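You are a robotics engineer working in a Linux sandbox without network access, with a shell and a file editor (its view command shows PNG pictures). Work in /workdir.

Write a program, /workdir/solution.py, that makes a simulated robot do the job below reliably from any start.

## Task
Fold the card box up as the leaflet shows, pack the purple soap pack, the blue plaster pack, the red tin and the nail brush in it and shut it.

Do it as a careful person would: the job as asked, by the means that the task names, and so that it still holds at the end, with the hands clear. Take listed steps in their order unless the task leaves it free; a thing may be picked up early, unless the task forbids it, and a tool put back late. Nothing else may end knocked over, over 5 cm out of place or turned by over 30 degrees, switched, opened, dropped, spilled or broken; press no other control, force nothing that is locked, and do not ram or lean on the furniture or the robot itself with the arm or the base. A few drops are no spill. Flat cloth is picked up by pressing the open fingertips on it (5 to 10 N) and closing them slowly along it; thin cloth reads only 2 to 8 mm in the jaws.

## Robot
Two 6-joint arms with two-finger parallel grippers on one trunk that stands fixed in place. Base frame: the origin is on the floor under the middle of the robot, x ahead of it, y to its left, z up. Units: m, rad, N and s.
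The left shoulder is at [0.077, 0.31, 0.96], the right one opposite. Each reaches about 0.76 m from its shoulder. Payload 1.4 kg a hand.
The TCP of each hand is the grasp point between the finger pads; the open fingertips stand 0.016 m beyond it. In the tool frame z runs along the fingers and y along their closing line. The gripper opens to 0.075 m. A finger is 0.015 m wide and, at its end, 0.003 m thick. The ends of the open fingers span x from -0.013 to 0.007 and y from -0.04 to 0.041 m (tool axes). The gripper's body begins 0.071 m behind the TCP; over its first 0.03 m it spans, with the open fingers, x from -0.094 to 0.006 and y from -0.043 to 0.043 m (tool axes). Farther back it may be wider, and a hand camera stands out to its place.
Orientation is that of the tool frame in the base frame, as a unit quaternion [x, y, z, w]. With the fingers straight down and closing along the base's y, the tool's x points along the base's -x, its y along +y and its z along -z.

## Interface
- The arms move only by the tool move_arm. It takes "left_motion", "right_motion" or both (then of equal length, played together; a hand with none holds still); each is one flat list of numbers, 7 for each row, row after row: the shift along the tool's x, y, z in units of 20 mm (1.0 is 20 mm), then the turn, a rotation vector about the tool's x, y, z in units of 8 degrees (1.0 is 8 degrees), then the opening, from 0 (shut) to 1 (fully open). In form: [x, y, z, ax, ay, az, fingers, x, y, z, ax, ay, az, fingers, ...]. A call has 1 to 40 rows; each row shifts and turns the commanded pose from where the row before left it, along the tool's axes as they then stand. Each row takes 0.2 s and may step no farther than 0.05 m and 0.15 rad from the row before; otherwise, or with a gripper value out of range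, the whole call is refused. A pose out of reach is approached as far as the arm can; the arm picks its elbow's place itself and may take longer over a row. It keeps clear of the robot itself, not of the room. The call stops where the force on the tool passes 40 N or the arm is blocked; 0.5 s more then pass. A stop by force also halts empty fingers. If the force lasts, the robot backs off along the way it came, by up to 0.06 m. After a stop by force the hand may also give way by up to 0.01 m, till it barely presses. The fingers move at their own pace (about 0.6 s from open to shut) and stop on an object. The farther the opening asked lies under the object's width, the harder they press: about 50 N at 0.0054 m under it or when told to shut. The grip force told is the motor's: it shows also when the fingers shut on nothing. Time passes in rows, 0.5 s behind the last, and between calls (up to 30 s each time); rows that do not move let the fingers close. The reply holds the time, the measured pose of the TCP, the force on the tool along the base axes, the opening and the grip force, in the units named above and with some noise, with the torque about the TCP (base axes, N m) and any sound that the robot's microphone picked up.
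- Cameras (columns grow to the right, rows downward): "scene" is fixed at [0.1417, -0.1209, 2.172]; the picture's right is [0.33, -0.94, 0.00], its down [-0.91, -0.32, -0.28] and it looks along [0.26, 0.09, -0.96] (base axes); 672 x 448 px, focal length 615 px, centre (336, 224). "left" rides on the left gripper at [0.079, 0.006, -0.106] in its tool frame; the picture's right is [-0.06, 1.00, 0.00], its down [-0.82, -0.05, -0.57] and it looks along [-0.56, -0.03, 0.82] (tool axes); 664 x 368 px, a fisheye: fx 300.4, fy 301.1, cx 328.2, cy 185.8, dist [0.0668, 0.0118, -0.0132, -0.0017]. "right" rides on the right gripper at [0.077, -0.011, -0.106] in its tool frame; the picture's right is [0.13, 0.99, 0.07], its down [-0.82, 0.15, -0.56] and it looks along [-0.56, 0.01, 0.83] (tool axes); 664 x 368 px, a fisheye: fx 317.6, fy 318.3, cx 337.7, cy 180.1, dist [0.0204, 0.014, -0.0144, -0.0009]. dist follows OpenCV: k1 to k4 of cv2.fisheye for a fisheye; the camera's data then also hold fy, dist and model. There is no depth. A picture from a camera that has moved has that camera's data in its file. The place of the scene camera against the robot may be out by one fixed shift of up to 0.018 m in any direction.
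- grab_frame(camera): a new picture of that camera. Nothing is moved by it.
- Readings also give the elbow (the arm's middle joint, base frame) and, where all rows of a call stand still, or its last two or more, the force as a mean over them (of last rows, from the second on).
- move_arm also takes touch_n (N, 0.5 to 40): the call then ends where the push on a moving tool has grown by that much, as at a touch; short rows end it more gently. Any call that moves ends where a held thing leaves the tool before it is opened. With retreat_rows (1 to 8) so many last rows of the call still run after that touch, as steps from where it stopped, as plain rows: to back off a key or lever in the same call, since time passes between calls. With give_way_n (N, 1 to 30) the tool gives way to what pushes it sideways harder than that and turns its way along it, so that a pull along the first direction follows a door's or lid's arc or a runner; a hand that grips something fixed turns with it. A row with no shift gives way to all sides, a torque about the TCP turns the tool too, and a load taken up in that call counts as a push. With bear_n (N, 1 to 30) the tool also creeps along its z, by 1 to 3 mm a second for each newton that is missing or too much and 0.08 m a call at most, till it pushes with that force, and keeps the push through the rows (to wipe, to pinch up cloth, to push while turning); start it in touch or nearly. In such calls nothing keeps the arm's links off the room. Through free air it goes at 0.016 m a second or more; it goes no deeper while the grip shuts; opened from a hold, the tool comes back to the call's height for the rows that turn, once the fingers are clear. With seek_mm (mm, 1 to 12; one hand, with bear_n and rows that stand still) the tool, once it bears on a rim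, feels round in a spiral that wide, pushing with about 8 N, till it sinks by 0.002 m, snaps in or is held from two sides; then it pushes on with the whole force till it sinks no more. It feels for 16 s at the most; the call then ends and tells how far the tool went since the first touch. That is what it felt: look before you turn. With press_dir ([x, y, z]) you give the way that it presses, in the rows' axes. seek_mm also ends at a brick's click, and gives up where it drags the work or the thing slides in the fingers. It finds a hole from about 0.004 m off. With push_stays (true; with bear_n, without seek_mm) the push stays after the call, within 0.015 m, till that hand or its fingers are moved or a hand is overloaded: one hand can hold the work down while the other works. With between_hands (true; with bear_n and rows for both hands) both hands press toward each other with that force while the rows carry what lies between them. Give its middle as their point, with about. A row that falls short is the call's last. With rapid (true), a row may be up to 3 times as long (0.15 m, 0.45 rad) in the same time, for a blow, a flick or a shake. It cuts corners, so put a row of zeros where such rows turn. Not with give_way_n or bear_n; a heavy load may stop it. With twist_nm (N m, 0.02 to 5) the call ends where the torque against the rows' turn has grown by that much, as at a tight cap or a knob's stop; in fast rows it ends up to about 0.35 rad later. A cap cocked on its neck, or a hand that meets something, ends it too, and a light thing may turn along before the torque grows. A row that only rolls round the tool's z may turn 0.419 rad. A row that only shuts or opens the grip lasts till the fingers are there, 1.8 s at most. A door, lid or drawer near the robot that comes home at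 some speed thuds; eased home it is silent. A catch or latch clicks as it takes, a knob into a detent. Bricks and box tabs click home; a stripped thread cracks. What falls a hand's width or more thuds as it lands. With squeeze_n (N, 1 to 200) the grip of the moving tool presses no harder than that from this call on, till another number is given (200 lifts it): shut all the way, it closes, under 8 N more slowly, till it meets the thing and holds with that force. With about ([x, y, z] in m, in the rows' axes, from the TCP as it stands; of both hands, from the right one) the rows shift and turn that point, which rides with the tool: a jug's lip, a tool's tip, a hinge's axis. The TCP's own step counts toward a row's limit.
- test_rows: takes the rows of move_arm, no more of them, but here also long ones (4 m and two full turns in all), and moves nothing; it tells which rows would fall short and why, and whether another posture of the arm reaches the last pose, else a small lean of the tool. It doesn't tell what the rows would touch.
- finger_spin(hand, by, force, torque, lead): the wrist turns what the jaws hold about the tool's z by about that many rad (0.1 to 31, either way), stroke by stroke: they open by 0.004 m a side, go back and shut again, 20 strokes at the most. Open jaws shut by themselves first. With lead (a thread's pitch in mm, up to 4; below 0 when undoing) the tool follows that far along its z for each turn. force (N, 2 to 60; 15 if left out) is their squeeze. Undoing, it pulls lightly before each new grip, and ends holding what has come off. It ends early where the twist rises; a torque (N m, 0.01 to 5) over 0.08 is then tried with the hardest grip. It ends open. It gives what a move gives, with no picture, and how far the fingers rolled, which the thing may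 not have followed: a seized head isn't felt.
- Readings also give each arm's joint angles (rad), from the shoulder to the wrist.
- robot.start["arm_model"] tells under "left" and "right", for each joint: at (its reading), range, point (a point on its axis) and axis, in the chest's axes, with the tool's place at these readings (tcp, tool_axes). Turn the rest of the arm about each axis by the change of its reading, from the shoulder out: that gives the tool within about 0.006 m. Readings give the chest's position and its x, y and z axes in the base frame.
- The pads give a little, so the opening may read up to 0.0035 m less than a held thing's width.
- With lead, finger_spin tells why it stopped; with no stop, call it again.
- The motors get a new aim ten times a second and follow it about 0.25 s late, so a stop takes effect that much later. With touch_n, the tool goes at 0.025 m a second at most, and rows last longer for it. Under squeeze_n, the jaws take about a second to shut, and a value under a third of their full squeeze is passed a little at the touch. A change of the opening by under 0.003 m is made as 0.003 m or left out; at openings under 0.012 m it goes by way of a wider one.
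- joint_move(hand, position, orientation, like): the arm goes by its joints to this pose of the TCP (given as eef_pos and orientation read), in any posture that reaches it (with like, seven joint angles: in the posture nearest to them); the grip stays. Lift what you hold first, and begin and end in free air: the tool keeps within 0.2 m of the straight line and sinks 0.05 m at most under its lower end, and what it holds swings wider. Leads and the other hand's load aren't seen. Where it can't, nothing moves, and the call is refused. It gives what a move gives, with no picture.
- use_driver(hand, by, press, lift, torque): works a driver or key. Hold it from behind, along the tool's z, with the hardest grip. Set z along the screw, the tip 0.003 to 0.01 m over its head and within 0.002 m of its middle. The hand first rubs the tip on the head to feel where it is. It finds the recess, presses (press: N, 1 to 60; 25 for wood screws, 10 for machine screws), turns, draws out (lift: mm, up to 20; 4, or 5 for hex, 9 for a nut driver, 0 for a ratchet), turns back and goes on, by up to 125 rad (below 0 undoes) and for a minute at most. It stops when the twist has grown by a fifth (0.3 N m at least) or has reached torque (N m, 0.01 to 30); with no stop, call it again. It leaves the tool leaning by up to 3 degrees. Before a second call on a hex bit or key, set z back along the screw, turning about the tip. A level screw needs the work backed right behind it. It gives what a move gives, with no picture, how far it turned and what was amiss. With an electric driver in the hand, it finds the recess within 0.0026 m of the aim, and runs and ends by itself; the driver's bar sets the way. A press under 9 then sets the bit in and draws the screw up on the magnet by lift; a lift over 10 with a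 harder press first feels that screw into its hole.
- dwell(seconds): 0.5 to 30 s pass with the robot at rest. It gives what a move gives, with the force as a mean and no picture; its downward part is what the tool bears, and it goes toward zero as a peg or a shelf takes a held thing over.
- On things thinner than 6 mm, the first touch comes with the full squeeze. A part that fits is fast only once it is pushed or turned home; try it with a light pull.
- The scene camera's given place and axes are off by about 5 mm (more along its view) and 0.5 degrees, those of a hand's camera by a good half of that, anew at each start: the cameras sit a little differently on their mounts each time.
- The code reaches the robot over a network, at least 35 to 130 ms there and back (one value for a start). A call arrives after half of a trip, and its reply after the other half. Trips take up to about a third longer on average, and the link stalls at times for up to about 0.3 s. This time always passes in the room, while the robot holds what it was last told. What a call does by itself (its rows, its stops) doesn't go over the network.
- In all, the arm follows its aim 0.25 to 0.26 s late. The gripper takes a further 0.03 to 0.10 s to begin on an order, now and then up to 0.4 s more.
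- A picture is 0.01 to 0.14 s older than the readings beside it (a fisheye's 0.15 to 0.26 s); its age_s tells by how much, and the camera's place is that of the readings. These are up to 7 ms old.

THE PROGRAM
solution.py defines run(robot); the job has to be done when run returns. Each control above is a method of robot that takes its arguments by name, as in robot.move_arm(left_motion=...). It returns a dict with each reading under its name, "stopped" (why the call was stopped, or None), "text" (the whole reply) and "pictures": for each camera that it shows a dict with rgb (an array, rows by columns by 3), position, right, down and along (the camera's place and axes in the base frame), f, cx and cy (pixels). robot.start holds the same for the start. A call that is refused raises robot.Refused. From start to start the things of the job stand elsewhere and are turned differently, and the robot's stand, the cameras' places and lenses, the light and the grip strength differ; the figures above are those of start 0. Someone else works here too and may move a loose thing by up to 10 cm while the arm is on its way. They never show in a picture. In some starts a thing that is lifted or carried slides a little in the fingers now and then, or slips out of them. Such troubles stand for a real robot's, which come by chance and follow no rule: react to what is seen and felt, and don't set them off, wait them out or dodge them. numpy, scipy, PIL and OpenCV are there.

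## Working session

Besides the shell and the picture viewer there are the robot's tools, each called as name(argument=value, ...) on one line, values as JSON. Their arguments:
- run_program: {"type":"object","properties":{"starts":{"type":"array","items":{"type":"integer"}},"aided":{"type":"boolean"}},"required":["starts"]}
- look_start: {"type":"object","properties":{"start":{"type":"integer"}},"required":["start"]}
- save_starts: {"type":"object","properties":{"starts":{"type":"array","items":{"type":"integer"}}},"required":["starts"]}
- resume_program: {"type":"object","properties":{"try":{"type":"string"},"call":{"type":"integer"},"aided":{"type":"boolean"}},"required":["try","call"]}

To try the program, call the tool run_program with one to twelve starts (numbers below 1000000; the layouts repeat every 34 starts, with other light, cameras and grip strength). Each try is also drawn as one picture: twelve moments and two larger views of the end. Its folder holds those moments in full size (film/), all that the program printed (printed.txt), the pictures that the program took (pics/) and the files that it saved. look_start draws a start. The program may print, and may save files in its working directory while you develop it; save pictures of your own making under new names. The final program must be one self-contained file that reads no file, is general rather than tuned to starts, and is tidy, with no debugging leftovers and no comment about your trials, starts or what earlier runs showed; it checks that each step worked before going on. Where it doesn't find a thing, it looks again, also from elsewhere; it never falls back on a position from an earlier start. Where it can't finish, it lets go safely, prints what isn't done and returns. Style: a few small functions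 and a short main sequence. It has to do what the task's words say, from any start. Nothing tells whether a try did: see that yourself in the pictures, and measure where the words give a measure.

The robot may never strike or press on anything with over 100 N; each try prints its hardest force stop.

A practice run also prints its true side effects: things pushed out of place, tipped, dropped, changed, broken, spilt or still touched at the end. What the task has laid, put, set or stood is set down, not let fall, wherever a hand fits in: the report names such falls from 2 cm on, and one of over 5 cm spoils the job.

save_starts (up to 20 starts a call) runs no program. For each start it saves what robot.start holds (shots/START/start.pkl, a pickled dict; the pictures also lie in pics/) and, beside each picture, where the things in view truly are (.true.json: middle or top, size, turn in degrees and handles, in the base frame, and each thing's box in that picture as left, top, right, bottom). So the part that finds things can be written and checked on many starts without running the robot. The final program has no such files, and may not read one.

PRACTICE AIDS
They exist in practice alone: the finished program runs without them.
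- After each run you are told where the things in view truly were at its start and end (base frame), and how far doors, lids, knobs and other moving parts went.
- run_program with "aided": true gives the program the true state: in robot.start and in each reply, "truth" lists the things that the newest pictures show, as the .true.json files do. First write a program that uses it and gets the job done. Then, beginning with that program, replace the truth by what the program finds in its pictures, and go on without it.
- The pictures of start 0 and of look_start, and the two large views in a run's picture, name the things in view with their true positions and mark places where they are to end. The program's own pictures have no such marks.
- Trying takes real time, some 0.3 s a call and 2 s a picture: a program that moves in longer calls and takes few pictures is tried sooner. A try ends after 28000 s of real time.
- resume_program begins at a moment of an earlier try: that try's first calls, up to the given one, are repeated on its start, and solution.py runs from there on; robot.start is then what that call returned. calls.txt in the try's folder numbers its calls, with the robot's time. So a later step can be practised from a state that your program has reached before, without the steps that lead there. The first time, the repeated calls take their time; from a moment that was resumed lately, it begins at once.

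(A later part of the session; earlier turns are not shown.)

run_program(starts=[476,501,434,437,438,439], aided=true)

```text
start 476: the program ran to its end; ended at 2008 s after 872 calls; force stops 0; side effects: none; picture: runs/111_start476/film.png
truly, at the start (base frame, m): card box middle [0.513, -0.048, 0.739], turned 149.0 degrees; purple soap pack middle [0.472, 0.4, 0.749], turned -174.0 degrees; card box inside top [0.512, -0.05, 0.74], turned 149.0 degrees; blue plaster pack middle [0.566, -0.459, 0.747], turned 21.0 degrees; red tin middle [0.585, -0.35, 0.748], turned 84.0 degrees; nail brush middle [0.613, 0.372, 0.749], turned 67.0 degrees; card box right lid wing middle [0.308, -0.173, 0.739], turned to 0.0 degrees (shut 90.0, open 0.0); card box lid middle [0.406, -0.228, 0.739], turned to -0.0 degrees (shut 90.0, open 0.0); card box right back ear middle [0.354, -0.077, 0.739], turned to 0.0 degrees (shut 90.0, open 0.0); card box back wall middle [0.458, -0.14, 0.739], turned to -0.0 degrees (shut 90.0, open 0.0); card box lid flap middle [0.356, -0.311, 0.739], turned to 0.0 degrees (shut 90.0, open 0.0); card box left lid wing middle [0.5, -0.288, 0.739], turned to 0.0 degrees (shut 90.0, open 0.0); card box right side middle [0.408, 0.015, 0.739], turned to 0.0 degrees (shut 90.0, open 0.0); card box left back ear middle [0.563, -0.202, 0.739], turned to 0.0 degrees (shut 90.0, open 0.0); card box right front ear middle [0.463, 0.107, 0.739], turned to -0.0 degrees (shut 90.0, open 0.0); card box left side middle [0.618, -0.111, 0.739], turned to 0.0 degrees (shut 90.0, open 0.0)
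truly, at the end (base frame, m): card box inside top [0.433, 0.059, 0.74], turned 170.0 degrees; card box wall top middle [0.447, 0.138, 0.79], turned to 80.4 degrees (shut 90.0, open 0.0); card box front wall middle [0.448, 0.142, 0.764], turned to 89.5 degrees (shut 90.0, open 0.0); card box inner wall middle [0.447, 0.135, 0.766], turned to 98.7 degrees (shut 90.0, open 0.0)
truly, parts that move: card box right lid wing turns from 90 (shut) to 0 (open) degrees: 0 at the start, 0 to 172 on the way, 103 at the end; card box lid turns from 90 (shut) to 0 (open) degrees: -0 at the start, -1.1 to 94.7 on the way, 94.7 at the end; card box right back ear turns from 90 (shut) to 0 (open) degrees: 0 at the start, -13.3 to 152.8 on the way, 89.5 at the end; card box back wall turns from 90 (shut) to 0 (open) degrees: -0 at the start, -1.8 to 90.5 on the way, 87.7 at the end; card box lid flap turns from 90 (shut) to 0 (open) degrees: 0 at the start, 0 to 106.1 on the way, 85 at the end; card box left lid wing turns from 90 (shut) to 0 (open) degrees: 0 at the start, 0 to 164.7 on the way, 98.9 at the end; card box right side turns from 90 (shut) to 0 (open) degrees: 0 at the start, 0 to 142.3 on the way, 91.2 at the end; card box left back ear turns from 90 (shut) to 0 (open) degrees: 0 at the start, -5.7 to 153.5 on the way, 90.3 at the end

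start 501: the program ran to its end; ended at 2017 s after 878 calls; force stops 0; side effects: none; picture: runs/111_start501/film.png
truly, at the start (base frame, m): card box middle [0.433, -0.203, 0.737], turned 34.0 degrees; purple soap pack middle [0.292, -0.56, 0.746], turned -116.0 degrees; card box inside top [0.432, -0.202, 0.738], turned 34.0 degrees; blue plaster pack middle [0.332, -0.46, 0.746], turned 178.0 degrees; red tin middle [0.472, 0.105, 0.746], turned 160.0 degrees; nail brush middle [0.568, -0.034, 0.747], turned 169.0 degrees; card box left front ear middle [0.392, -0.361, 0.737], turned to -0.0 degrees (shut 90.0, open 0.0); card box left side middle [0.332, -0.272, 0.737], turned to 0.0 degrees (shut 90.0, open 0.0); card box front wall middle [0.493, -0.292, 0.737], turned to -0.0 degrees (shut 90.0, open 0.0); card box wall top middle [0.51, -0.316, 0.737], turned to -0.0 degrees (shut 90.0, open 0.0); card box inner wall middle [0.525, -0.34, 0.737], turned to -0.0 degrees (shut 90.0, open 0.0); card box left back ear middle [0.272, -0.183, 0.737], turned to 0.0 degrees (shut 90.0, open 0.0); card box lid flap middle [0.262, 0.051, 0.737], turned to 0.0 degrees (shut 90.0, open 0.0); card box back wall middle [0.373, -0.115, 0.737], turned to -0.0 degrees (shut 90.0, open 0.0); card box right lid wing middle [0.407, 0.035, 0.737], turned to 0.0 degrees (shut 90.0, open 0.0); card box right front ear middle [0.595, -0.224, 0.737], turned to -0.0 degrees (shut 90.0, open 0.0)
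truly, at the end (base frame, m): card box middle [0.426, -0.064, 0.737], turned 3.0 degrees; card box wall top middle [0.431, -0.142, 0.789], turned to 80.5 degrees (shut 90.0, open 0.0); card box front wall middle [0.431, -0.145, 0.763], turned to 89.5 degrees (shut 90.0, open 0.0); card box inner wall middle [0.431, -0.138, 0.764], turned to 98.6 degrees (shut 90.0, open 0.0)
truly, parts that move: card box left front ear turns from 90 (shut) to 0 (open) degrees: -0 at the start, -29 to 147.1 on the way, 89.6 at the end; card box left side turns from 90 (shut) to 0 (open) degrees: 0 at the start, 0 to 147 on the way, 89.6 at the end; card box front wall turns from 90 (shut) to 0 (open) degrees: -0 at the start, -0 to 89.9 on the way, 89.5 at the end; card box wall top turns from 90 (shut) to 0 (open) degrees: -0 at the start, -0.1 to 96.9 on the way, 80.5 at the end; card box inner wall turns from 90 (shut) to 0 (open) degrees: -0 at the start, -0 to 108.7 on the way, 98.6 at the end; card box left back ear turns from 90 (shut) to 0 (open) degrees: 0 at the start, -28.9 to 150.2 on the way, 89.8 at the end; card box lid flap turns from 90 (shut) to 0 (open) degrees: 0 at the start, 0 to 106.4 on the way, 85.7 at the end; card box back wall turns from 90 (shut) to 0 (open) degrees: -0 at the start, -1.7 to 90.5 on the way, 87.7 at the end

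start 434: the program ran to its end; ended at 2217 s after 969 calls; force stops 0; side effects: none; picture: runs/111_start434/film.png
truly, at the start (base frame, m): card box middle [0.392, -0.119, 0.74], turned -19.0 degrees; purple soap pack middle [0.319, -0.548, 0.749], turned 81.0 degrees; card box inside top [0.392, -0.118, 0.741], turned -19.0 degrees; blue plaster pack middle [0.297, 0.234, 0.749], turned 53.0 degrees; red tin middle [0.539, -0.453, 0.748], turned 179.0 degrees; nail brush middle [0.436, 0.275, 0.75], turned 92.0 degrees; card box wall top middle [0.348, -0.248, 0.74], turned to -0.0 degrees (shut 90.0, open 0.0); card box front wall middle [0.357, -0.221, 0.74], turned to -0.0 degrees (shut 90.0, open 0.0); card box left back ear middle [0.311, 0.021, 0.74], turned to 0.0 degrees (shut 90.0, open 0.0); card box inner wall middle [0.338, -0.275, 0.74], turned to -0.0 degrees (shut 90.0, open 0.0); card box left front ear middle [0.242, -0.182, 0.74], turned to -0.0 degrees (shut 90.0, open 0.0); card box left lid wing middle [0.355, 0.118, 0.74], turned to 0.0 degrees (shut 90.0, open 0.0); card box left side middle [0.276, -0.08, 0.74], turned to 0.0 degrees (shut 90.0, open 0.0); card box right front ear middle [0.472, -0.261, 0.74], turned to -0.0 degrees (shut 90.0, open 0.0); card box back wall middle [0.427, -0.018, 0.74], turned to -0.0 degrees (shut 90.0, open 0.0); card box lid middle [0.46, 0.078, 0.74], turned to 0.0 degrees (shut 90.0, open 0.0)
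truly, at the end (base frame, m): card box middle [0.435, -0.085, 0.74], turned 9.0 degrees; purple soap pack middle [0.319, -0.548, 0.749], turned 81.0 degrees; card box inside top [0.434, -0.083, 0.741], turned 9.0 degrees; blue plaster pack middle [0.436, 0.431, 0.749], turned -2.0 degrees; red tin middle [0.539, -0.453, 0.748], turned 179.0 degrees; nail brush middle [0.316, 0.442, 0.75], turned 179.0 degrees; card box lid flap middle [0.394, 0.164, 0.872], turned to 58.4 degrees (shut 90.0, open 0.0); card box wall top middle [0.447, -0.162, 0.792], turned to 80.4 degrees (shut 90.0, open 0.0); card box front wall middle [0.448, -0.165, 0.766], turned to 89.5 degrees (shut 90.0, open 0.0); card box inner wall middle [0.447, -0.158, 0.767], turned to 98.7 degrees (shut 90.0, open 0.0); card box left lid wing middle [0.319, 0.08, 0.827], turned to 103.6 degrees (shut 90.0, open 0.0); card box lid middle [0.404, 0.102, 0.81], turned to -0.4 degrees (shut 90.0, open 0.0); card box left side middle [0.34, -0.1, 0.766], turned to 91.4 degrees (shut 90.0, open 0.0)
truly, parts that move: card box wall top turns from 90 (shut) to 0 (open) degrees: -0 at the start, -0 to 99.9 on the way, 80.4 at the end; card box front wall turns from 90 (shut) to 0 (open) degrees: -0 at the start, -0 to 90 on the way, 89.5 at the end; card box left back ear turns from 90 (shut) to 0 (open) degrees: 0 at the start, -27.9 to 151.5 on the way, 89.3 at the end; card box inner wall turns from 90 (shut) to 0 (open) degrees: -0 at the start, -0.1 to 116.7 on the way, 98.7 at the end; card box left front ear turns from 90 (shut) to 0 (open) degrees: -0 at the start, -27.9 to 138.1 on the way, 89.6 at the end; card box left lid wing turns from 90 (shut) to 0 (open) degrees: 0 at the start, 0 to 172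 on the way, 103.6 at the end; card box left side turns from 90 (shut) to 0 (open) degrees: 0 at the start, 0 to 146.7 on the way, 91.4 at the end; card box right front ear turns from 90 (shut) to 0 (open) degrees: -0 at the start, -5.4 to 139.8 on the way, 89.6 at the end

start 437: the program ran to its end; ended at 2234 s after 979 calls; force stops 0; side effects: none; picture: runs/111_start437/film.png
truly, at the start (base frame, m): card box middle [0.495, -0.173, 0.742], turned -30.0 degrees; purple soap pack middle [0.627, -0.5, 0.752], turned 27.0 degrees; card box inside top [0.496, -0.172, 0.743], turned -30.0 degrees; blue plaster pack middle [0.509, 0.226, 0.751], turned 51.0 degrees; red tin middle [0.466, -0.493, 0.751], turned -31.0 degrees; nail brush middle [0.747, 0.191, 0.751], turned 2.0 degrees; card box inner wall middle [0.414, -0.317, 0.742], turned to -0.0 degrees (shut 90.0, open 0.0); card box wall top middle [0.428, -0.292, 0.742], turned to -0.0 degrees (shut 90.0, open 0.0); card box left front ear middle [0.336, -0.207, 0.742], turned to -0.0 degrees (shut 90.0, open 0.0); card box front wall middle [0.442, -0.267, 0.742], turned to -0.0 degrees (shut 90.0, open 0.0); card box left lid wing middle [0.503, 0.067, 0.742], turned to 0.0 degrees (shut 90.0, open 0.0); card box right front ear middle [0.548, -0.327, 0.742], turned to -0.0 degrees (shut 90.0, open 0.0)
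truly, at the end (base frame, m): card box inside top [0.415, -0.058, 0.743], turned -18.0 degrees; card box wall top middle [0.391, -0.134, 0.794], turned to 80.3 degrees (shut 90.0, open 0.0); card box front wall middle [0.39, -0.137, 0.768], turned to 89.5 degrees (shut 90.0, open 0.0); card box inner wall middle [0.392, -0.131, 0.769], turned to 98.7 degrees (shut 90.0, open 0.0)
truly, parts that move: card box inner wall turns from 90 (shut) to 0 (open) degrees: -0 at the start, -0.1 to 108.9 on the way, 98.7 at the end; card box wall top turns from 90 (shut) to 0 (open) degrees: -0 at the start, -0 to 96.4 on the way, 80.3 at the end; card box left front ear turns from 90 (shut) to 0 (open) degrees: -0 at the start, -24.3 to 148.8 on the way, 89.6 at the end; card box front wall turns from 90 (shut) to 0 (open) degrees: -0 at the start, -0 to 89.9 on the way, 89.5 at the end; card box left lid wing turns from 90 (shut) to 0 (open) degrees: 0 at the start, 0 to 161.9 on the way, 97.1 at the end; card box right front ear turns from 90 (shut) to 0 (open) degrees: -0 at the start, -5.8 to 146.2 on the way, 89.6 at the end; card box left back ear turns from 90 (shut) to 0 (open) degrees: 0 at the start, -24.3 to 152 on the way, 89.5 at the end; card box left side turns from 90 (shut) to 0 (open) degrees: 0 at the start, 0 to 144.9 on the way, 90.6 at the end

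start 438: the program ran to its end; ended at 1940 s after 860 calls; force stops 0; side effects: none; picture: runs/111_start438/film.png
truly, at the start (base frame, m): card box middle [0.498, -0.066, 0.734], turned -12.0 degrees; purple soap pack middle [0.51, -0.455, 0.743], turned -125.0 degrees; card box inside top [0.499, -0.064, 0.735], turned -12.0 degrees; blue plaster pack middle [0.334, -0.402, 0.743], turned -22.0 degrees; red tin middle [0.526, 0.38, 0.743], turned 178.0 degrees; nail brush middle [0.357, 0.222, 0.743], turned 68.0 degrees; card box left front ear middle [0.357, -0.147, 0.734], turned to -0.0 degrees (shut 90.0, open 0.0); card box inner wall middle [0.466, -0.227, 0.734], turned to -0.0 degrees (shut 90.0, open 0.0); card box wall top middle [0.471, -0.199, 0.734], turned to -0.0 degrees (shut 90.0, open 0.0); card box front wall middle [0.477, -0.171, 0.734], turned to -0.0 degrees (shut 90.0, open 0.0); card box left side middle [0.379, -0.041, 0.734], turned to 0.0 degrees (shut 90.0, open 0.0); card box left back ear middle [0.4, 0.063, 0.734], turned to 0.0 degrees (shut 90.0, open 0.0); card box right front ear middle [0.597, -0.195, 0.734], turned to -0.0 degrees (shut 90.0, open 0.0); card box left lid wing middle [0.432, 0.165, 0.734], turned to 0.0 degrees (shut 90.0, open 0.0); card box right side middle [0.618, -0.09, 0.734], turned to 0.0 degrees (shut 90.0, open 0.0); card box back wall middle [0.52, 0.039, 0.734], turned to -0.0 degrees (shut 90.0, open 0.0)
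truly, at the end (base frame, m): card box inside top [0.439, -0.053, 0.735], turned 10.0 degrees; card box wall top middle [0.454, -0.132, 0.785], turned to 80.7 degrees (shut 90.0, open 0.0)
truly, parts that move: card box left front ear turns from 90 (shut) to 0 (open) degrees: -0 at the start, -22.3 to 140.9 on the way, 89.6 at the end; card box inner wall turns from 90 (shut) to 0 (open) degrees: -0 at the start, -0 to 108.2 on the way, 98.4 at the end; card box wall top turns from 90 (shut) to 0 (open) degrees: -0 at the start, -0 to 91.7 on the way, 80.7 at the end; card box front wall turns from 90 (shut) to 0 (open) degrees: -0 at the start, -0 to 89.9 on the way, 89.5 at the end; card box left side turns from 90 (shut) to 0 (open) degrees: 0 at the start, 0 to 144.1 on the way, 91.2 at the end; card box left back ear turns from 90 (shut) to 0 (open) degrees: 0 at the start, -22.2 to 150.9 on the way, 89.5 at the end; card box right front ear turns from 90 (shut) to 0 (open) degrees: -0 at the start, -6.3 to 146.4 on the way, 89.6 at the end; card box left lid wing turns from 90 (shut) to 0 (open) degrees: 0 at the start, 0 to 172 on the way, 103.1 at the end

start 439: the program ran to its end; ended at 1962 s after 870 calls; force stops 0; side effects: none; picture: runs/111_start439/film.png
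truly, at the start (base frame, m): card box middle [0.499, -0.073, 0.734], turned 27.0 degrees; purple soap pack middle [0.622, -0.423, 0.744], turned -62.0 degrees; card box inside top [0.498, -0.072, 0.736], turned 27.0 degrees; blue plaster pack middle [0.689, 0.4, 0.743], turned 154.0 degrees; red tin middle [0.416, -0.416, 0.743], turned -54.0 degrees; nail brush middle [0.446, 0.364, 0.744], turned -78.0 degrees; card box lid flap middle [0.357, 0.199, 0.734], turned to 0.0 degrees (shut 90.0, open 0.0); card box lid middle [0.402, 0.112, 0.734], turned to -0.0 degrees (shut 90.0, open 0.0); card box left side middle [0.39, -0.13, 0.734], turned to 0.0 degrees (shut 90.0, open 0.0); card box left front ear middle [0.44, -0.225, 0.734], turned to -0.0 degrees (shut 90.0, open 0.0); card box left lid wing middle [0.302, 0.064, 0.734], turned to 0.0 degrees (shut 90.0, open 0.0); card box right lid wing middle [0.5, 0.167, 0.734], turned to 0.0 degrees (shut 90.0, open 0.0); card box left back ear middle [0.341, -0.035, 0.734], turned to 0.0 degrees (shut 90.0, open 0.0); card box back wall middle [0.449, 0.022, 0.734], turned to -0.0 degrees (shut 90.0, open 0.0); card box front wall middle [0.548, -0.169, 0.734], turned to -0.0 degrees (shut 90.0, open 0.0); card box right back ear middle [0.558, 0.078, 0.734], turned to 0.0 degrees (shut 90.0, open 0.0)
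truly, at the end (base frame, m): card box inside top [0.437, -0.082, 0.736], turned 2.0 degrees; card box wall top middle [0.44, -0.162, 0.786], turned to 79.8 degrees (shut 90.0, open 0.0); card box front wall middle [0.44, -0.165, 0.76], turned to 89.5 degrees (shut 90.0, open 0.0); card box inner wall middle [0.44, -0.158, 0.762], turned to 99.3 degrees (shut 90.0, open 0.0)
truly, parts that move: card box lid flap turns from 90 (shut) to 0 (open) degrees: 0 at the start, 0 to 111.3 on the way, 85.1 at the end; card box lid turns from 90 (shut) to 0 (open) degrees: -0 at the start, -3.7 to 94.7 on the way, 94.7 at the end; card box left side turns from 90 (shut) to 0 (open) degrees: 0 at the start, 0 to 146.8 on the way, 90.4 at the end; card box left front ear turns from 90 (shut) to 0 (open) degrees: -0 at the start, -28 to 140 on the way, 89.6 at the end; card box left lid wing turns from 90 (shut) to 0 (open) degrees: 0 at the start, 0 to 152.5 on the way, 91.3 at the end; card box right lid wing turns from 90 (shut) to 0 (open) degrees: 0 at the start, 0 to 172 on the way, 103.4 at the end; card box left back ear turns from 90 (shut) to 0 (open) degrees: 0 at the start, -27.9 to 152.1 on the way, 90.3 at the end; card box back wall turns from 90 (shut) to 0 (open) degrees: -0 at the start, -1.8 to 90.5 on the way, 87.8 at the end
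```

```bash
cd /workdir/dev && ./py sum.py 111; tail -30 ../runs/111_start434/printed.txt | cut -c1-200
```

```text
== 111_start439
 2#93as 3#201s 4#246 6#277sa 7#330 8#354s 9#393s 12#432 13#451 14#468 !out of the left hand's reach! AGAIN(lock_front in=107)#515s [#520 1,1/-0.7 in=126(107) e+-=83(90) e--=82(90) 1s] 15#557s 16#591 18#615sT(1,1,3) 19#654 20#684s 21#741 22#773 23#793 24#812 25#831
END t1962 #870 box=437,-84/2 fr=90 ri=80 in=99 ba=88 li=95 fl=85 s+=89 w+=103 e++=90 e+-=90 s-=90 w-=91 e-+=90 e--=90
== 111_start438
 2#95ass 3#240s 4#284 6#315s 7#354 8#379 9#403s 12#443s 13#477 14#494 <#530 left hand : row 14 (row 14: would meet the other arm; short by 0.01 m)> !the left hand fell short! <#531 left hand : row 1 (row 1: would meet the other arm; short by 0.015 m)> <#533 the right forearm leant on something, up to 10 N> AGAIN(lock_front in=106)#543 15#570s 16#604 18#628sT(1,1,3) 19#673 20#703 21#732 22#764 23#783 24#802 25#821
END t1940 #860 box=440,-55/10 fr=90 ri=81 in=98 ba=88 li=95 fl=85 s+=89 w+=102 e++=92 e+-=90 s-=91 w-=103 e-+=90 e--=90
== 111_start437
 2#93asa 3#246sa <#284 left hand : row 17 (row 17: joint 4 at its end (1 is at the shoulder); short by 0.005> !the left hand fell short! AGAIN(tip_over s-=1)#295 4#325 6#356s 7#395s 8#434 9#458sa 12#511 13#530 14#547 15#599 16#618s 17#657s 18#696 19#720 20#751s [#801 -1,2/0.6 w-=93(79) 2s] AGAIN(flatten w-=79)#801 21#831 22#850 !the plaster pack is not in the hand! AGAIN(pack )#866 23#902 24#921 25#940
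END t2234 #979 box=415,-59/-18 fr=90 ri=80 in=99 ba=88 li=95 fl=85 s+=90 w+=101 e++=90 e+-=90 s-=91 w-=97 e-+=90 e--=90
== 111_start476
 2#93s 3#193s 4#237 6#268 7#293s 8#332sas 9#402 12#426 13#445 14#462 15#529s 16#563 [#587 -2,10/-0.1 2s] 17#587T(0,-2,-2) 18#611s 19#650s 20#698s 21#743T(0,-1,-1) 22#775 23#795 24#814 25#833
END t2008 #872 box=433,61/170 fr=90 ri=80 in=99 ba=88 li=95 fl=85 s+=91 w+=103 e++=90 e+-=90 s-=89 w-=99 e-+=90 e--=90
== 111_start434
 2#94a 3#174sa 4#232 6#263s 7#302 8#327 9#351s 12#391s 13#427 14#444 15#495s 16#529 18#557s 19#596 20#626s 21#683 !the soap pack isn't where it was! AGAIN(pack )#708 AGAIN(pack )#737 AGAIN(pack )#766 AGAIN(pack )#795 AGAIN(pack )#824 AGAIN(pack )#853 AGAIN(pack )#882 AGAIN(pack )#911 AGAIN(pack )#940 AGAIN(pack )#969 !could not pack the soap pack!
END t2217 #969 box=435,-85/9 fr=90 ri=80 in=99 ba=33 fl=58 s+=89 w+=104 e++=90 e+-=90 s-=91 w-=104 e-+=89 e--=90
== 111_start501
 2#94aa !the tin is not in the hand! AGAIN(raise_side )#146asa 3#262s [#306 -2,1/-0.1 w-=45(0) 1s] 4#306 6#337s 7#377 8#402 9#426s 12#465 13#484 14#501 15#558s 16#592 18#616sT(1,1,3) 19#659 20#689 21#718 22#737 23#756 24#775 !the nail brush isn't in sight, but was felt to go into the b! 25#839
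END t2017 #878 box=426,-64/3 fr=90 ri=80 in=99 ba=88 li=94 fl=86 s+=89 w+=103 e++=90 e+-=90 s-=90 w-=103 e-+=90 e--=90
  withdraw #848  |r -167,-388,178 e0,0,0 F0,0,0 w75.0
 look #853  moved 0,0/0 z748.3 fr~90 ri~82 in~97 ba~32 fl~57 s+~90 w+~105 e++~89 e+-~90 s-~90 w-~106 e-+~89 e--~90 err -1,-1/-0.2  5s
STAGE 21 pack soap t1991 #853 box=435,-85/9 fr=90 ri=80 in=99 ba=33 fl=58 s+=89 w+=104 e++=90 e+-=90 s-=91 w-=104 e-+=89 e--=90
 look #875  moved 0,-1/-0 z748.0 err 0,-2/-0.4  1s
pack the soap pack: the soap pack isn't where it was
  withdraw #876  |r -172,-406,101 e0,1,2 F0,-1,-2 w75.0
  withdraw #877  |r -165,-386,180 e1,0,1 F0,-1,-1 w75.0
 look #882  moved 0,0/0 z748.1 fr~90 ri~82 in~97 ba~32 fl~57 s+~90 w+~105 e++~89 e+-~90 s-~90 w-~106 e-+~88 e--~90 err -1,-2/-0.3  5s
STAGE 21 pack soap t2047 #882 box=435,-85/9 fr=90 ri=80 in=99 ba=33 fl=58 s+=89 w+=104 e++=90 e+-=90 s-=91 w-=104 e-+=89 e--=90
 look #904  moved 0,0/-0 z748.1 err -1,-2/-0.3  1s
pack the soap pack: the soap pack isn't where it was
  withdraw #905  |r -173,-407,101 e0,0,3 F0,-1,-2 w75.0
  withdraw #906  |r -166,-386,181 e0,0,1 F0,0,0 w75.0
 look #911  moved 0,0/0 z748.2 fr~90 ri~82 in~97 ba~32 fl~57 s+~90 w+~105 e++~89 e+-~90 s-~90 w-~106 e-+~88 e--~90 err -1,-2/-0.3  5s
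STAGE 21 pack soap t2104 #911 box=435,-85/9 fr=90 ri=80 in=99 ba=33 fl=58 s+=89 w+=104 e++=90 e+-=90 s-=91 w-=104 e-+=89 e--=90
 look #933  moved 0,1/-0 z748.1 err -1,-1/-0.3  1s
pack the soap pack: the soap pack isn't where it was
  withdraw #934  |r -171,-408,102 e1,-1,4 F0,-1,-3 w75.0
  withdraw #935  |r -165,-386,181 e1,0,1 F0,0,0 w75.0
 look #940  moved 0,-1/0 z748.2 fr~90 ri~82 in~97 ba~32 fl~58 s+~90 w+~105 e++~89 e+-~90 s-~90 w-~106 e-+~88 e--~90 err 0,-2/-0.3  5s
STAGE 21 pack soap t2160 #940 box=435,-85/9 fr=90 ri=80 in=99 ba=33 fl=58 s+=89 w+=104 e++=90 e+-=90 s-=91 w-=104 e-+=89 e--=90
 look #962  moved -1,0/-0 z748.1 err -1,-2/-0.3  1s
pack the soap pack: the soap pack isn't where it was
  withdraw #963  |r -173,-406,101 e0,1,3 F0,-1,-3 w75.0
  withdraw #964  |r -164,-386,181 e2,1,2 F0,-1,-2 w75.0
 look #969  moved 0,0/0 z748.2 fr~90 ri~82 in~97 ba~32 fl~57 s+~90 w+~105 e++~89 e+-~90 s-~90 w-~106 e-+~88 e--~90 err -1,-2/-0.2  5s
STAGE 21 pack soap t2217 #969 box=435,-85/9 fr=90 ri=80 in=99 ba=33 fl=58 s+=89 w+=104 e++=90 e+-=90 s-=91 w-=104 e-+=89 e--=90
The box is not packed or shut: could not pack the soap pack
END t2217 #969 box=435,-85/9 fr=90 ri=80 in=99 ba=33 fl=58 s+=89 w+=104 e++=90 e+-=90 s-=91 w-=104 e-+=89 e--=90
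                                                                                                                                                                                                        
```

```bash
cd /workdir/dev && cat src/75_pack.py src/79_main.py
```

```text
# ---------------------------------------------------------------- packing

SLOTS = {"nail brush": (-33, 50, 0), "tin": (50, 42, 0), "plaster pack": (32, -27, 0), "soap pack": (-44, -18, 90)}  # x, y and turn in the box
GENTLE = 8  # N of squeeze
HANDY = 490  # how far from a shoulder a thing can be taken from straight above
REMOTE = 620  # and how far with the hand leaning back a little
APART = 45  # mm that a thing has to lie off the blank


def remoteness(points):
    """How far these points are from the nearer shoulder."""
    return np.min([length((points - shoulder(side))[..., :2]) for side in SIDE], axis=0)


def plan_carry(bench, item, goals, place, askew, room=3):
    """A plan, for the blank at this place, to bring an item to the first of these goals that can be reached with this room; or None.
    The jaws may come askew by some angles, since they turn the item as they shut."""
    others = [other for other in bench.items if other is not item]
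    tops = np.concatenate([card_points(bench.frames())] + [carry(inverse(place), other.top()) for other in others])
    turns = [(yaw, 0) for yaw in range(0, 360, 20)] if item.name == "tin" else list(product((0, 180), askew))
    yaw, off, lean, sway = np.array([(*how, lean, sway) for how, lean, sway in product(turns, (-45, *range(-50, 51, 10), 45), (-8, 0, 8))]).T
    holds = shift(z=7 + 30 * abs(sin(sway))) @ turn(X, sway) @ shift(z=6) @ turn(-Y, lean) @ shift(z=-6) @ DOWN
    picks = inverse(place) @ item.place @ turn(Z, yaw + off) @ holds
    fingers = carry(place @ picks, np.outer((0.5, -0.5), item.wide * Y))
    cramped = np.maximum(12 - np.min([other.distance(fingers) for other in others], axis=(0, 2)), 0)
    score = np.array([bench.rate(arm, picks[:, None], [{}], place) for arm in bench.arms])
    order = np.argsort(abs(lean) / 10 + abs(sway) / 3 + abs(off) / 3 + 2 * cramped - score, axis=None)
    for a, k in zip(*np.unravel_index(order[score.flat[order] > room], score.shape)):
        arm, drops = bench.arms[a], goals @ holds[k]
        for drop in drops[bench.rate(arm, drops[:, None], [{}], place) > 2 * room][:8]:
            line = between(picks[k], drop, 9)
            near = length(tops[:, None, :2] - line[:, :2, 3]) < 50 + length((line[1] - line[0])[:2, 3])
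            flight = shift(z=(tops[:, 2:] * near).max(0) + 26) @ line
            way = np.array([shift(z=TALL + 5) @ picks[k], picks[k], *flight, drop, shift(z=65) @ drop, picks[k] @ shift(z=-95)])
            if bench.rate(arm, way[None], [{}], place)[0] > room:
                return Plan(AMPLE, arm, inverse(holds[k]), way, None)
    return None


def set_down(bench, item, goals, askew=(0,)):
    """Pick an item up, after a close look at it, and set it down at one of these goals in the blank's frame."""
    for looked in (False, True):
        plan = plan_carry(bench, item, goals, bench.place, askew) or plan_carry(bench, item, goals, bench.place, askew, 0)
        if not plan:
            raise Trouble(f"no hand can carry the {item.name}")
        arm = plan.arm
        bench.park(arm.other)
        bench.travel(arm, bench.place @ plan.way[-1], item.wide)
        if not looked:
            bench.look(arm)
            if not item.measure(bench.views[:1], bench.bare):
                item.place = None
                raise Trouble(f"the {item.name} isn't where it was")
    hover, pick, *flight, drop, away, _ = bench.place @ plan.way
    arm.move(step(hover, item.wide), pace=15)
    arm.move(step(pick, item.wide), pace=10)
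    arm.grip(0, GENTLE)
    item.place = None
    for path, pace, slack in (([step(tip, 0) for tip in flight], 20, 12), ([step(drop, 0, -Z)], 8, item.size[1] - 8)):
        if abs(arm.width - item.size[1]) > slack:
            raise Trouble(f"the {item.name} is not in the hand")
        arm.move(*path, pace=pace)
    item.place = drop @ plan.option
    arm.grip(arm.width + 9)
    arm.move(step(away, arm.jaw), pace=14)


def free_places(bench, item, places):
    """Where this item could lie, well away from the blank in these places; the easiest come first."""
    spots = carry(bench.table.edge, ground((250, 0, 0), (250, 560), 20)).reshape(-1, 3)
    gaps = np.min([card_distance(spots, bench.frames(place=place)) for place in (*places, bench.home())], axis=0)
    far = remoteness(spots)
    room = [gaps - APART + 10, bench.table.margin(spots), bench.table.distance(spots) - 40, spots[:, 0] - PLATE[0] - 40, REMOTE + 25 - far]
    free = np.min(room + [other.distance(spots) - 20 for other in bench.items if other is not item], axis=0) > 55
    order = np.argsort(length(spots - item.place[:3, 3]) / 5 - np.minimum(gaps, 180) + far * (far > HANDY))
    return (shift(*spots[order[free[order]]][::2].T)[:, None] @ turn(Z, range(0, 360, 30))).reshape(-1, 4, 4)


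def rake(bench, item):
    """Lay the shut fingers over the far edge of an item that lies too far off to be gripped, and draw it nearer."""
    middle = item.place[:3, 3]
    arm = min(bench.arms, key=lambda arm: length(middle - shoulder(arm.side)))
    out = unit((middle - shoulder(arm.side)) * (1, 1, 0))
    edge = next(k for k in range(99) if item.distance(middle + k * out) > 1)
    draw = next((k for k in range(30, 100) if bench.table.margin(middle - k * out) < 80), 100)

    def tips(beyond, lean, roll):
        first, last = (arm.stance(middle + (edge + beyond - k * draw) * out + 12 * Z, lean - 10 * k, 0, roll) for k in (0, 1))
        return [shift(z=25) @ first, first, last, shift(*10 * out + 50 * Z) @ last, shift(z=40) @ first @ shift(z=-50)]

    plan = bench.choose(product((20, 5, -10), range(30, 66, 5), (-110, -90, 90, 110)), lambda *option: inverse(bench.place) @ tips(*option), [{}],
                        lambda beyond, lean, roll: lean / 5 - beyond, [arm], False)
    bench.begin(plan, 0)
    hover, first, last, away, _ = tips(*plan.option)
    loose = [other for other in bench.items if not other.packed and length(other.place[:3, 3] - middle) < 200]
    item.place = None
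    arm.move(step(hover, 0), step(first, 0, -Z), step(last, 0, -Z - out), step(away, 0), pace=8)
    bench.end(plan)
    find_items(bench, loose)


def set_aside(bench, item, places):
    """Put an item where it is easy to take, well away from the blank in these places."""
    goals, askew = free_places(bench, item, places), range(-36, 37, 12)
    for _ in range(3):
        if remoteness(item.place[:3, 3]) < HANDY or plan_carry(bench, item, inverse(bench.place) @ goals, bench.place, askew):
            break
        rake(bench, item)
    set_down(bench, item, inverse(bench.place) @ goals, askew)


def clear_table(bench, places):
    """Set aside what lies too near to the blank in these places, or so far off that the box would bar the way to it; if there is room."""
    for item in bench.items:
        gap = min(card_distance(item.top(), bench.frames(place=place)).min() for place in places)
        if not item.packed and (gap < APART or remoteness(item.place[:3, 3]) > REMOTE) and len(free_places(bench, item, places)):
            set_aside(bench, item, places)


def slots(item):
    x, y, yaw = SLOTS[item.name]
    return shift(x, y, HALF) @ turn(Z, yaw + np.arange(0, 360, 30 if item.name == "tin" else 180))


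def pack(bench, item):
    """Put an item into the box. What lies far off is fetched nearer first, and the box is slid to where all of it can be put in."""
    loose = [other for other in bench.items if not other.packed]

    def suits(place):
        return AMPLE * all(plan_carry(bench, other, slots(other), place, (0,)) for other in loose)

    stand_level(bench)
    for other in loose:
        if remoteness(other.place[:3, 3]) > HANDY and not plan_carry(bench, other, slots(other), bench.place, (0,)):
            set_aside(bench, other, [bench.place])
    if not suits(bench.place):
        slide(bench, bench.better_place(suits))
    set_down(bench, item, slots(item))
    check_packed(bench, item)


def check_packed(bench, item):
    """See that an item lies in the box. If it shows neither there nor on the table, it lies hidden where the hand let go of it."""
    views, released = [bench.snap(arm) for arm in bench.arms], item.place
    bench.park()
    if not item.seek_in_box(views + bench.snap_all(), stacked(bench.place, bench.angles)):
        try:
            find_items(bench, [item])
        except Trouble as trouble:
            print(f"{trouble}, but was felt to go into the box")
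            item.place, item.packed = released, True


# ---------------------------------------------------------------- the job


def until(bench, done, task, stroke, *args):
    """Do a stroke till it is seen to have worked; after trouble, take the hands away and look at everything again."""
    for bench.setbacks in range(10):
        if done():
            return
        try:
            lost = [item for item in bench.items if item.place is None]
            if lost:
                find_items(bench, lost)
            clear_table(bench, [bench.place])
            stroke(bench, *args)
        except (Trouble, bench.robot.Refused) as trouble:
            print(f"{task}: {trouble}")
            bench.withdraw()
            bench.look(bench.arms[0], *(name for name in HINGE if bench.angles[name] or name in args))
    if not done():
        raise Trouble(f"could not {task}")


def fold(bench, stroke, name, least, *args):
    until(bench, lambda: bench.angles[name] >= least, f"fold {name}", stroke, name, *args)


def fold_tray(bench):
    near, far = sorted(SIDES, key=lambda name: (bench.place @ CREASE[name])[0, 3])
    fold(bench, raise_side, far, 66)
    fold(bench, tip_over, near, 38)
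    for side in (near, far):
        fold(bench, flatten, side, 79, 148)
    for ear in EARS:
        fold(bench, fold_ear, ear, 79 + 3 * ear[2], 140 + 5 * ear[2])
    for side in (near, far):
        fold(bench, flatten, side, 74, 102)
    fold(bench, tip_over, "front", 33)
    fold(bench, curl, "rim", 40)
    until(bench, lambda: bench.latched, "lock the front wall", lock_front, "inner")


def fold_lid(bench):
    fold(bench, tip_over, "back", 30)
    for wing in WINGS:
        fold(bench, twist, wing, 42, 120)
    fold(bench, twist, "flap", 48, 122)
    for wing in WINGS:
        fold(bench, flatten, wing, 86, 160)


def shut(bench):
    if length((bench.place - bench.home())[:3, 3]) > 130:
        slide(bench, bench.better_place(lambda place: AMPLE))
    swing_lid(bench)
    tuck_flap(bench)


def run(robot):
    bench, left = Bench(robot), "folded, packed or shut"
    try:
        survey(bench)
        fold_tray(bench)
        fold_lid(bench)
        left = "packed or shut"
        for item in bench.items:
            until(bench, lambda: item.packed, f"pack the {item.name}", pack, item)
        left = "shut"
        until(bench, lambda: bench.angles["back"] + bench.angles["lid"] > 160, "tuck the lid in", shut)
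        until(bench, lambda: bench.angles["back"] + bench.angles["lid"] > 174, "press the lid down", press_lid)
        check_shut(bench)
    except (Trouble, robot.Refused) as trouble:
        bench.withdraw()
        print(f"The box is not {left}: {trouble}")
```

```bash
cd /workdir/dev && cat src/45_items.py src/47_table.py src/65_survey.py
```

```text
# ---------------------------------------------------------------- the things to pack

TALL = 22
KINDS = {  # usual length and width, and a test of how much greener, warmer and brighter than the table a spot is
    "soap pack": ((75, 48), lambda green, warm, bright: (green < -0.72) & (abs(warm) < 0.5) & (bright < 0.2)),
    "plaster pack": ((76, 48), lambda green, warm, bright: (warm < -0.5) & (green > 0.9 * warm)),
    "tin": ((51, 51), lambda green, warm, bright: (green < -0.68) & (warm > 0.45)),
    "nail brush": ((84, 34), lambda green, warm, bright: (warm - green > 0.3) & (warm > 0.02) & (green > -0.7) & (bright + warm > -0.1)),
}
COMPASS = np.array([cos(np.arange(360)), sin(np.arange(360))])


def ground(middle, across, pitch):
    """A level mesh of points."""
    x, y = np.meshgrid(*(np.arange(-half, half + 1, pitch) for half in across), indexing="ij")
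    return np.dstack([x, y, 0 * x]) + middle


def table_colour(view, height):
    spots = view.at(view.pixels(ground((500, 0, height), (250, 450), 10))).reshape(-1, 4)
    spots = spots[spots[:, BRIGHT] > 4]
    return np.median(spots[spots[:, RED] <= 0.6 * np.percentile(spots[:, RED], 3)], axis=0) if len(spots) else np.nan


def tints(view, points):
    """How much greener, warmer and brighter than the table these points look."""
    return np.moveaxis(view.at(view.pixels(points)) - table_colour(view, points[0, 0, 2]), -1, 0)[:3]


class Item:
    """A thing to pack: its place (the middle of its foot, x along it) and its size."""

    def __init__(self, name):
        self.name, self.place, self.packed = name, None, False
        self.size, self.test = np.array(KINDS[name][0]), KINDS[name][1]

    def seek(self, views, bare, points, free):
        """Find it among the free ones of these points, which are at half its height: as a spot of its colour and size amid the table's."""
        own, table = np.zeros((2, *free.shape))
        for view in views:
            green, warm, bright = tints(view, points)
            own += cv2.morphologyEx(np.uint8(self.test(green, warm, bright)), cv2.MORPH_CLOSE, np.ones((5, 5)))
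            table += np.hypot(green, warm) < 0.16
        share = (own - table) * free / (own + table + 1)
        score = gaussian_filter(share, 3.5) - 0.5 * gaussian_filter(share, 10)
        score *= gaussian_filter(1.0 * (table > own), 12) > 0.3
        for _ in range(3):
            spot = points.reshape(-1, 3)[np.argmax(score)]
            self.place = shift(*spot - TALL / 2 * Z)
            if score.max() > 0.15 and self.measure(views, bare):
                return True
            score[length(points - spot) < 45] = 0
        self.place = None
        return False

    def patch(self, view, bare, glare):
        """The points of the table that it covers in this view, of those that bare(eye, points) allows; with glare, pale parts count too."""
        points = ground(self.place[:3, 3], (120, 120), 1)
        green, warm, bright = tints(view, points)
        own = self.test(green, warm, bright)
        mask = own | glare & (np.hypot(green, warm) > 0.33) & (bright > -0.5)
        mask[mask] = bare(view.pose[:3, 3], points[mask])
        mask = binary_fill_holes(cv2.morphologyEx(np.uint8(mask), cv2.MORPH_CLOSE, np.ones((5, 5))))
        labels = cv2.connectedComponents(cv2.morphologyEx(np.uint8(mask), cv2.MORPH_OPEN, np.ones((4, 4))))[1]
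        counts = np.bincount((labels * own)[95:145, 95:145].ravel())[1:]
        return points[labels == 1 + np.argmax(counts)] if counts.any() else []

    def measure(self, views, bare):
        """Take its outline from the nearest view that shows it whole or, failing that, in part."""
        views = sorted(views, key=lambda view: length(view.pose[:3, 3] - self.place[:3, 3]) / view.lens["f"])
        usual, partly = np.array(KINDS[self.name][0]), []
        for glare, view in product((False, True), views):
            eye, patch = view.pose[:3, 3], self.patch(view, bare, glare)
            if not len(patch):
                continue
            support = ((patch - eye)[:, :2] @ COMPASS).max(0)
            low = 12 if self.name == "tin" else 0  # only its lid is red
            support = 2 + np.minimum(*(support * (1 - z / (eye[2] - self.place[2, 3])) for z in (low, TALL - 1)))
            width = support + np.roll(support, 180)
            yaw = np.argmin(width + 1.2 * np.roll(width, -90))
            size = np.array([width[yaw], width[yaw - 90]])
            if (abs(size - usual) < (12, 9)).all():
                self.place, self.size = shift(*eye[:2] + COMPASS @ support / 180, self.place[2, 3]) @ turn(Z, yaw), size
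                return True
            if not glare and len(patch) > 0.6 * usual.prod() and size.prod() < usual.prod():
                partly.append(view)
        if partly:
            self.size = usual
            self.place = self.traced(partly[0])
        return bool(partly)

    def traced(self, view):
        """The place near its own where the rims of its foot and top best part its colour from the table's."""
        ring = COMPASS.T[::6] / (1 if self.name == "tin" else abs(COMPASS.T[::6]).max(1, keepdims=True))
        rims = [np.array([(*point, z) for point in ring * (self.size / 2 + out) for z in (0, TALL - 1)]) for out in (-4, 4)]
        table = table_colour(view, self.place[2, 3])

        def contrast(view, inside, change):
            return self.test(*np.moveaxis(inside - table, -1, 0)[:3]) * (length((inside - change - table)[..., :2]) < 0.25)

        return search([(view, *rims)], self.place, (36, 36, 90), (3, 3, 6), contrast)

    def seek_in_box(self, views, frames):
        """Whether it is seen in the box that has these frames; there, the brush shows by its bright bristles."""
        points = carry(frames[0], ground(TALL / 2 * Z, (90, 74), 2))
        for view in views:
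            eye, colours = view.pose[:3, 3], tints(view, points)
            free = first_hit(eye, points.reshape(-1, 3), frames, 3).min(0).reshape(points.shape[:2])
            seen = (free > length(points - eye)) & np.isfinite(colours[0])
            if not seen.any():
                continue
            _, warmer, brighter = (colour - np.median(colour[seen]) for colour in colours)
            own = (brighter > 0.4) & (warmer < -0.15) & (colours[WARM] > 0.1) if self.name == "nail brush" else self.test(*colours)
            core = cv2.erode(cv2.dilate(np.uint8(own & seen), np.ones((5, 5))), np.ones((14, 14)), borderValue=0) > 0
            if core.any():
                self.place, self.packed = shift(*points[core].mean(0) - TALL / 2 * Z), True
        return self.packed

    @property
    def wide(self):
        """How far the jaws open to go over it."""
        return min(self.size[1] + 34, JAW)

    def top(self):
        return carry(self.place, [(*self.size * share, TALL) for share in product((-0.5, 0, 0.5), repeat=2)])

    def distance(self, points):
        local, corner = carry(inverse(self.place), points), np.r_[self.size, 2 * TALL] / 2
        return length(local - np.clip(local, -corner, corner))


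# ---------------------------------------------------------------- the table

SHEET = turn(Y, -63)  # the leaflet's face from its foot: x up the page, y across it
PAGE = np.array([[0, -210, -60], [297, 210, 0]])
WIDTH = 1270  # of the table's top, short of its rims


class Table:
    """The table's front edge, its ends along that, and the leaflet that stands on it."""

    def __init__(self, views, height):
        def border(inset):
            up, across = np.linspace(inset, 297 - inset, 12), np.linspace(inset - 210, 210 - inset, 16)
            return carry(SHEET, [(x, y, 0) for x, y in [*product(up, across[[0, -1]]), *product(up[[0, -1]], across)]])

        def brink(view, inside, change):
            alike = length((inside - table_colour(view, height))[..., :2]) < 0.2
            return alike * np.minimum(change[..., GREEN], 0.2 + change[..., BRIGHT]) / 0.2

        self.leaflet = search([(view, border(7), border(-10)) for view in views], shift(700, 0, height), (220, 300, 48), (12, 12, 4),
                              lambda view, inside, d: np.minimum(-d[..., GREEN], 0.2 + d[..., BRIGHT]) / 0.2)
        line = np.linspace(-550 * Y, 450 * Y, 80)
        self.edge = search([(view, line + 8 * X, line - 16 * X) for view in views], shift(270, 0, height), (150, 0, 20), (10, 1, 2), brink)
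        self.find_ends(views)

    def find_ends(self, views):
        """How far the table goes to the left and right: to where its green stops."""
        points = carry(self.edge, ground((200, 0, 0), (180, 900), 10))
        off = np.array([np.hypot(*tints(view, points)[:2]) for view in views])
        stops = []
        for outward in (off[..., 90:], off[..., 90::-1]):
            green = outward[..., :-2] < 0.16
            stops.append(gaussian_filter((green & (outward[..., 2:] > outward[..., :-2] + 0.07)).sum((0, 1)) / (green.sum((0, 1)) + 10), 1))
        left = max(range(400, 861, 10), key=lambda y: stops[0][y // 10] + stops[1][(WIDTH - y) // 10])
        self.ends = left, WIDTH - left

    def margin(self, points):
        """How far these points are within the table's rim."""
        x, y, _ = np.moveaxis(carry(inverse(self.edge), points), -1, 0)
        return np.min([x, self.ends[0] - y, self.ends[1] + y], axis=0)

    def takes(self, card, places):
        """Whether the blank, with these points, can be slid through these places: well on the table, clear of leaflet and robot."""
        gaps = self.distance(carry(places, card)).min(-1)
        clear = gaps[-1] > 25 and gaps.min() > min(gaps[0] - 2, 15) and carry(places[-1], card)[:, 0].min() > PLATE[0] - 10
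        return clear and self.margin(carry(places[-1], [0 * Y, 80 * Y])).min() > 45

    def distance(self, points):
        """How far these points are from the leaflet."""
        local = carry(inverse(self.leaflet @ SHEET), points)
        return length(local - np.clip(local, *PAGE))


# ---------------------------------------------------------------- getting to know the place

SURE = 60  # edge points of the flat blank that have to agree in a view


def find_flat(bench):
    """Find the flat blank and the table round it, from both hands drawn up and the scene camera."""
    for lean in (0, 15, 30):
        for arm in bench.arms:
            arm.move(*(step(tip, JAW) for tip in arm.tip(np.linspace(arm.goal, TUCKED - lean * np.eye(6)[3], 16))), pace=45)
        for arm in bench.arms:
            arm.regain()
        bench.wait(0.5)
        views = bench.snap_all()
        fits = [align(view, seek_card([view], bench.place, {}, (180, 280, 180), 20)) for view in views]
        best = np.argmax([fit[0] for fit in fits])
        if fits[best][0] > 1.5 * SURE:
            break
    else:
        raise Trouble("the blank isn't in sight")
    fits = [align(view, seek_card([view], level(views[best].pose @ inverse(fits[best][1])), {}, (60, 60, 12), 20)) for view in views]
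    good = [(view, pose) for view, (count, pose, _) in zip(views, fits) if count > SURE]
    bench.place = level(np.mean([view.pose @ inverse(pose) for view, pose in good], axis=0))
    for view, pose in good:
        view.pose = bench.place @ pose
    bench.scene, bench.table = views[0].pose, Table([view for view, _ in good], bench.place[2, 3] - HALF)


def level(frame):
    return shift(*frame[:3, 3]) @ turn(Z, atan(frame[1, 0], frame[0, 0]))


def survey_postures(bench, arm, count):
    """Postures as unlike each other as can be, in all of which the hand's camera sees much of the blank."""
    spots = carry(bench.place, list(product((-120, 0, 120), range(-200, 341, 90), (80, 140, 200))))
    tips = np.concatenate([arm.stance(spots, *s) for s in product((-15, 0, 20, 45), (-45, -20, 0, 20, 45), range(-100, 101, 40))])
    joints, margin = arm.solve(tips)
    joints = joints[(margin > 6) & (joints[:, 0] * SIDE[arm.side] > -66)]
    joints = joints[arm.sees(joints, card_points(bench.frames(place=bench.place))[::3]) > 0.55]
    joints = joints[bench.room(arm, joints, bench.place, avoid=arm.other.joints) > 40]
    chosen = [arm.joints]
    for _ in range(count):
        chosen.append(joints[np.argmax(length((joints[:, None] - chosen) * (1, 1, 1, 1, 1, 0.6)).min(1))])
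    route = [chosen.pop(0)]
    while chosen:
        route.append(chosen.pop(np.argmin(length(chosen - route[-1]))))
    return route


def calibrate(bench, arm, postures):
    """Learn the arm's errors from how the flat blank looks in so many postures."""
    shots, errors, spread = [], np.zeros(18), np.repeat((3, 3, 20, 1, 4, 0.3), 3)

    def misses(errors):
        arm.correct(errors * spread)
        gaps = [(weight, inverse(bench.place @ pose) @ arm.camera(view)) for view, pose, weight in shots]
        return np.concatenate([weight @ np.r_[gap[:3, 3], turn_of(gap)] for weight, gap in gaps] + [errors])

    for joints in survey_postures(bench, arm, postures):
        bench.travel(arm, arm.tip(joints), JAW)
        bench.wait(0.5)
        view = bench.snap(arm)
        starts = bench.place, seek_card([view], bench.place, {}, (60, 60, 12), 20)
        count, pose, doubt = max((align(view, start) for start in starts), key=lambda fit: fit[0])
        if count > SURE / 2:
            shots.append((view, pose, np.linalg.cholesky(inverse(doubt + np.diag(np.repeat((0.5, 0.1), 3) ** 2))).T))
            errors = least_squares(misses, errors, loss="soft_l1", max_nfev=12).x
            arm.correct(errors * spread)
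    bench.park(arm)
    return len(shots) > 8 and np.percentile(abs(misses(errors)), 90) < 4


def survey(bench):
    """Find the blank and calibrate both arms on it; start again if it is moved meanwhile."""
    for postures in (12, 16, 20):
        find_flat(bench)
        with suppress(Trouble, bench.robot.Refused):
            bench.park()
            if all(calibrate(bench, arm, postures) for arm in bench.arms):
                if agreement(bench.snap_all(), bench.place, {}) > 2.5 * SURE:
                    return
        bench.withdraw()
    raise Trouble("the hands' cameras don't agree on the blank")


def find_items(bench, items):
    """Look for these items from above, from more places if that doesn't show them all."""
    points = ground((500, 0, bench.table.edge[2, 3] + TALL / 2), (350, 750), 4)
    free = card_distance(points, bench.frames(place=bench.place)) > 10
    behind, beside, _ = np.moveaxis(carry(inverse(bench.table.leaflet), points), -1, 0)
    free &= ((behind < -5) | (abs(beside) > 220)) & (carry(inverse(bench.table.edge), points)[..., 0] > 0)
    views, frames = bench.snap_all(), stacked(bench.place, bench.angles)
    for item in items:
        item.place = None

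    def vacant():
        return np.all([free] + [item.distance(points) > 1 for item in bench.items if item.place is not None and not item.packed], axis=0)

    for bearings, lean in (((-25, 15), 0), ((-10, 25), 25), ((-45, 0), 15)):
        for arm in bench.arms:
            for bearing in bearings:
                bench.travel(arm, arm.tip(TUCKED + (bearing * SIDE[arm.side], 0, 0, -lean, 0, 0)), JAW)
                bench.wait(0.5)
                views.append(bench.snap(arm))
            bench.park(arm)
        bench.table.find_ends(views)
        items = [item for item in items if not item.seek(views, bench.bare, points, vacant())]
        items = [item for item in items if not (bench.latched and item.seek_in_box(views, frames))]
        if not items:
            return
    raise Trouble(f"the {items[0].name} isn't in sight")
```

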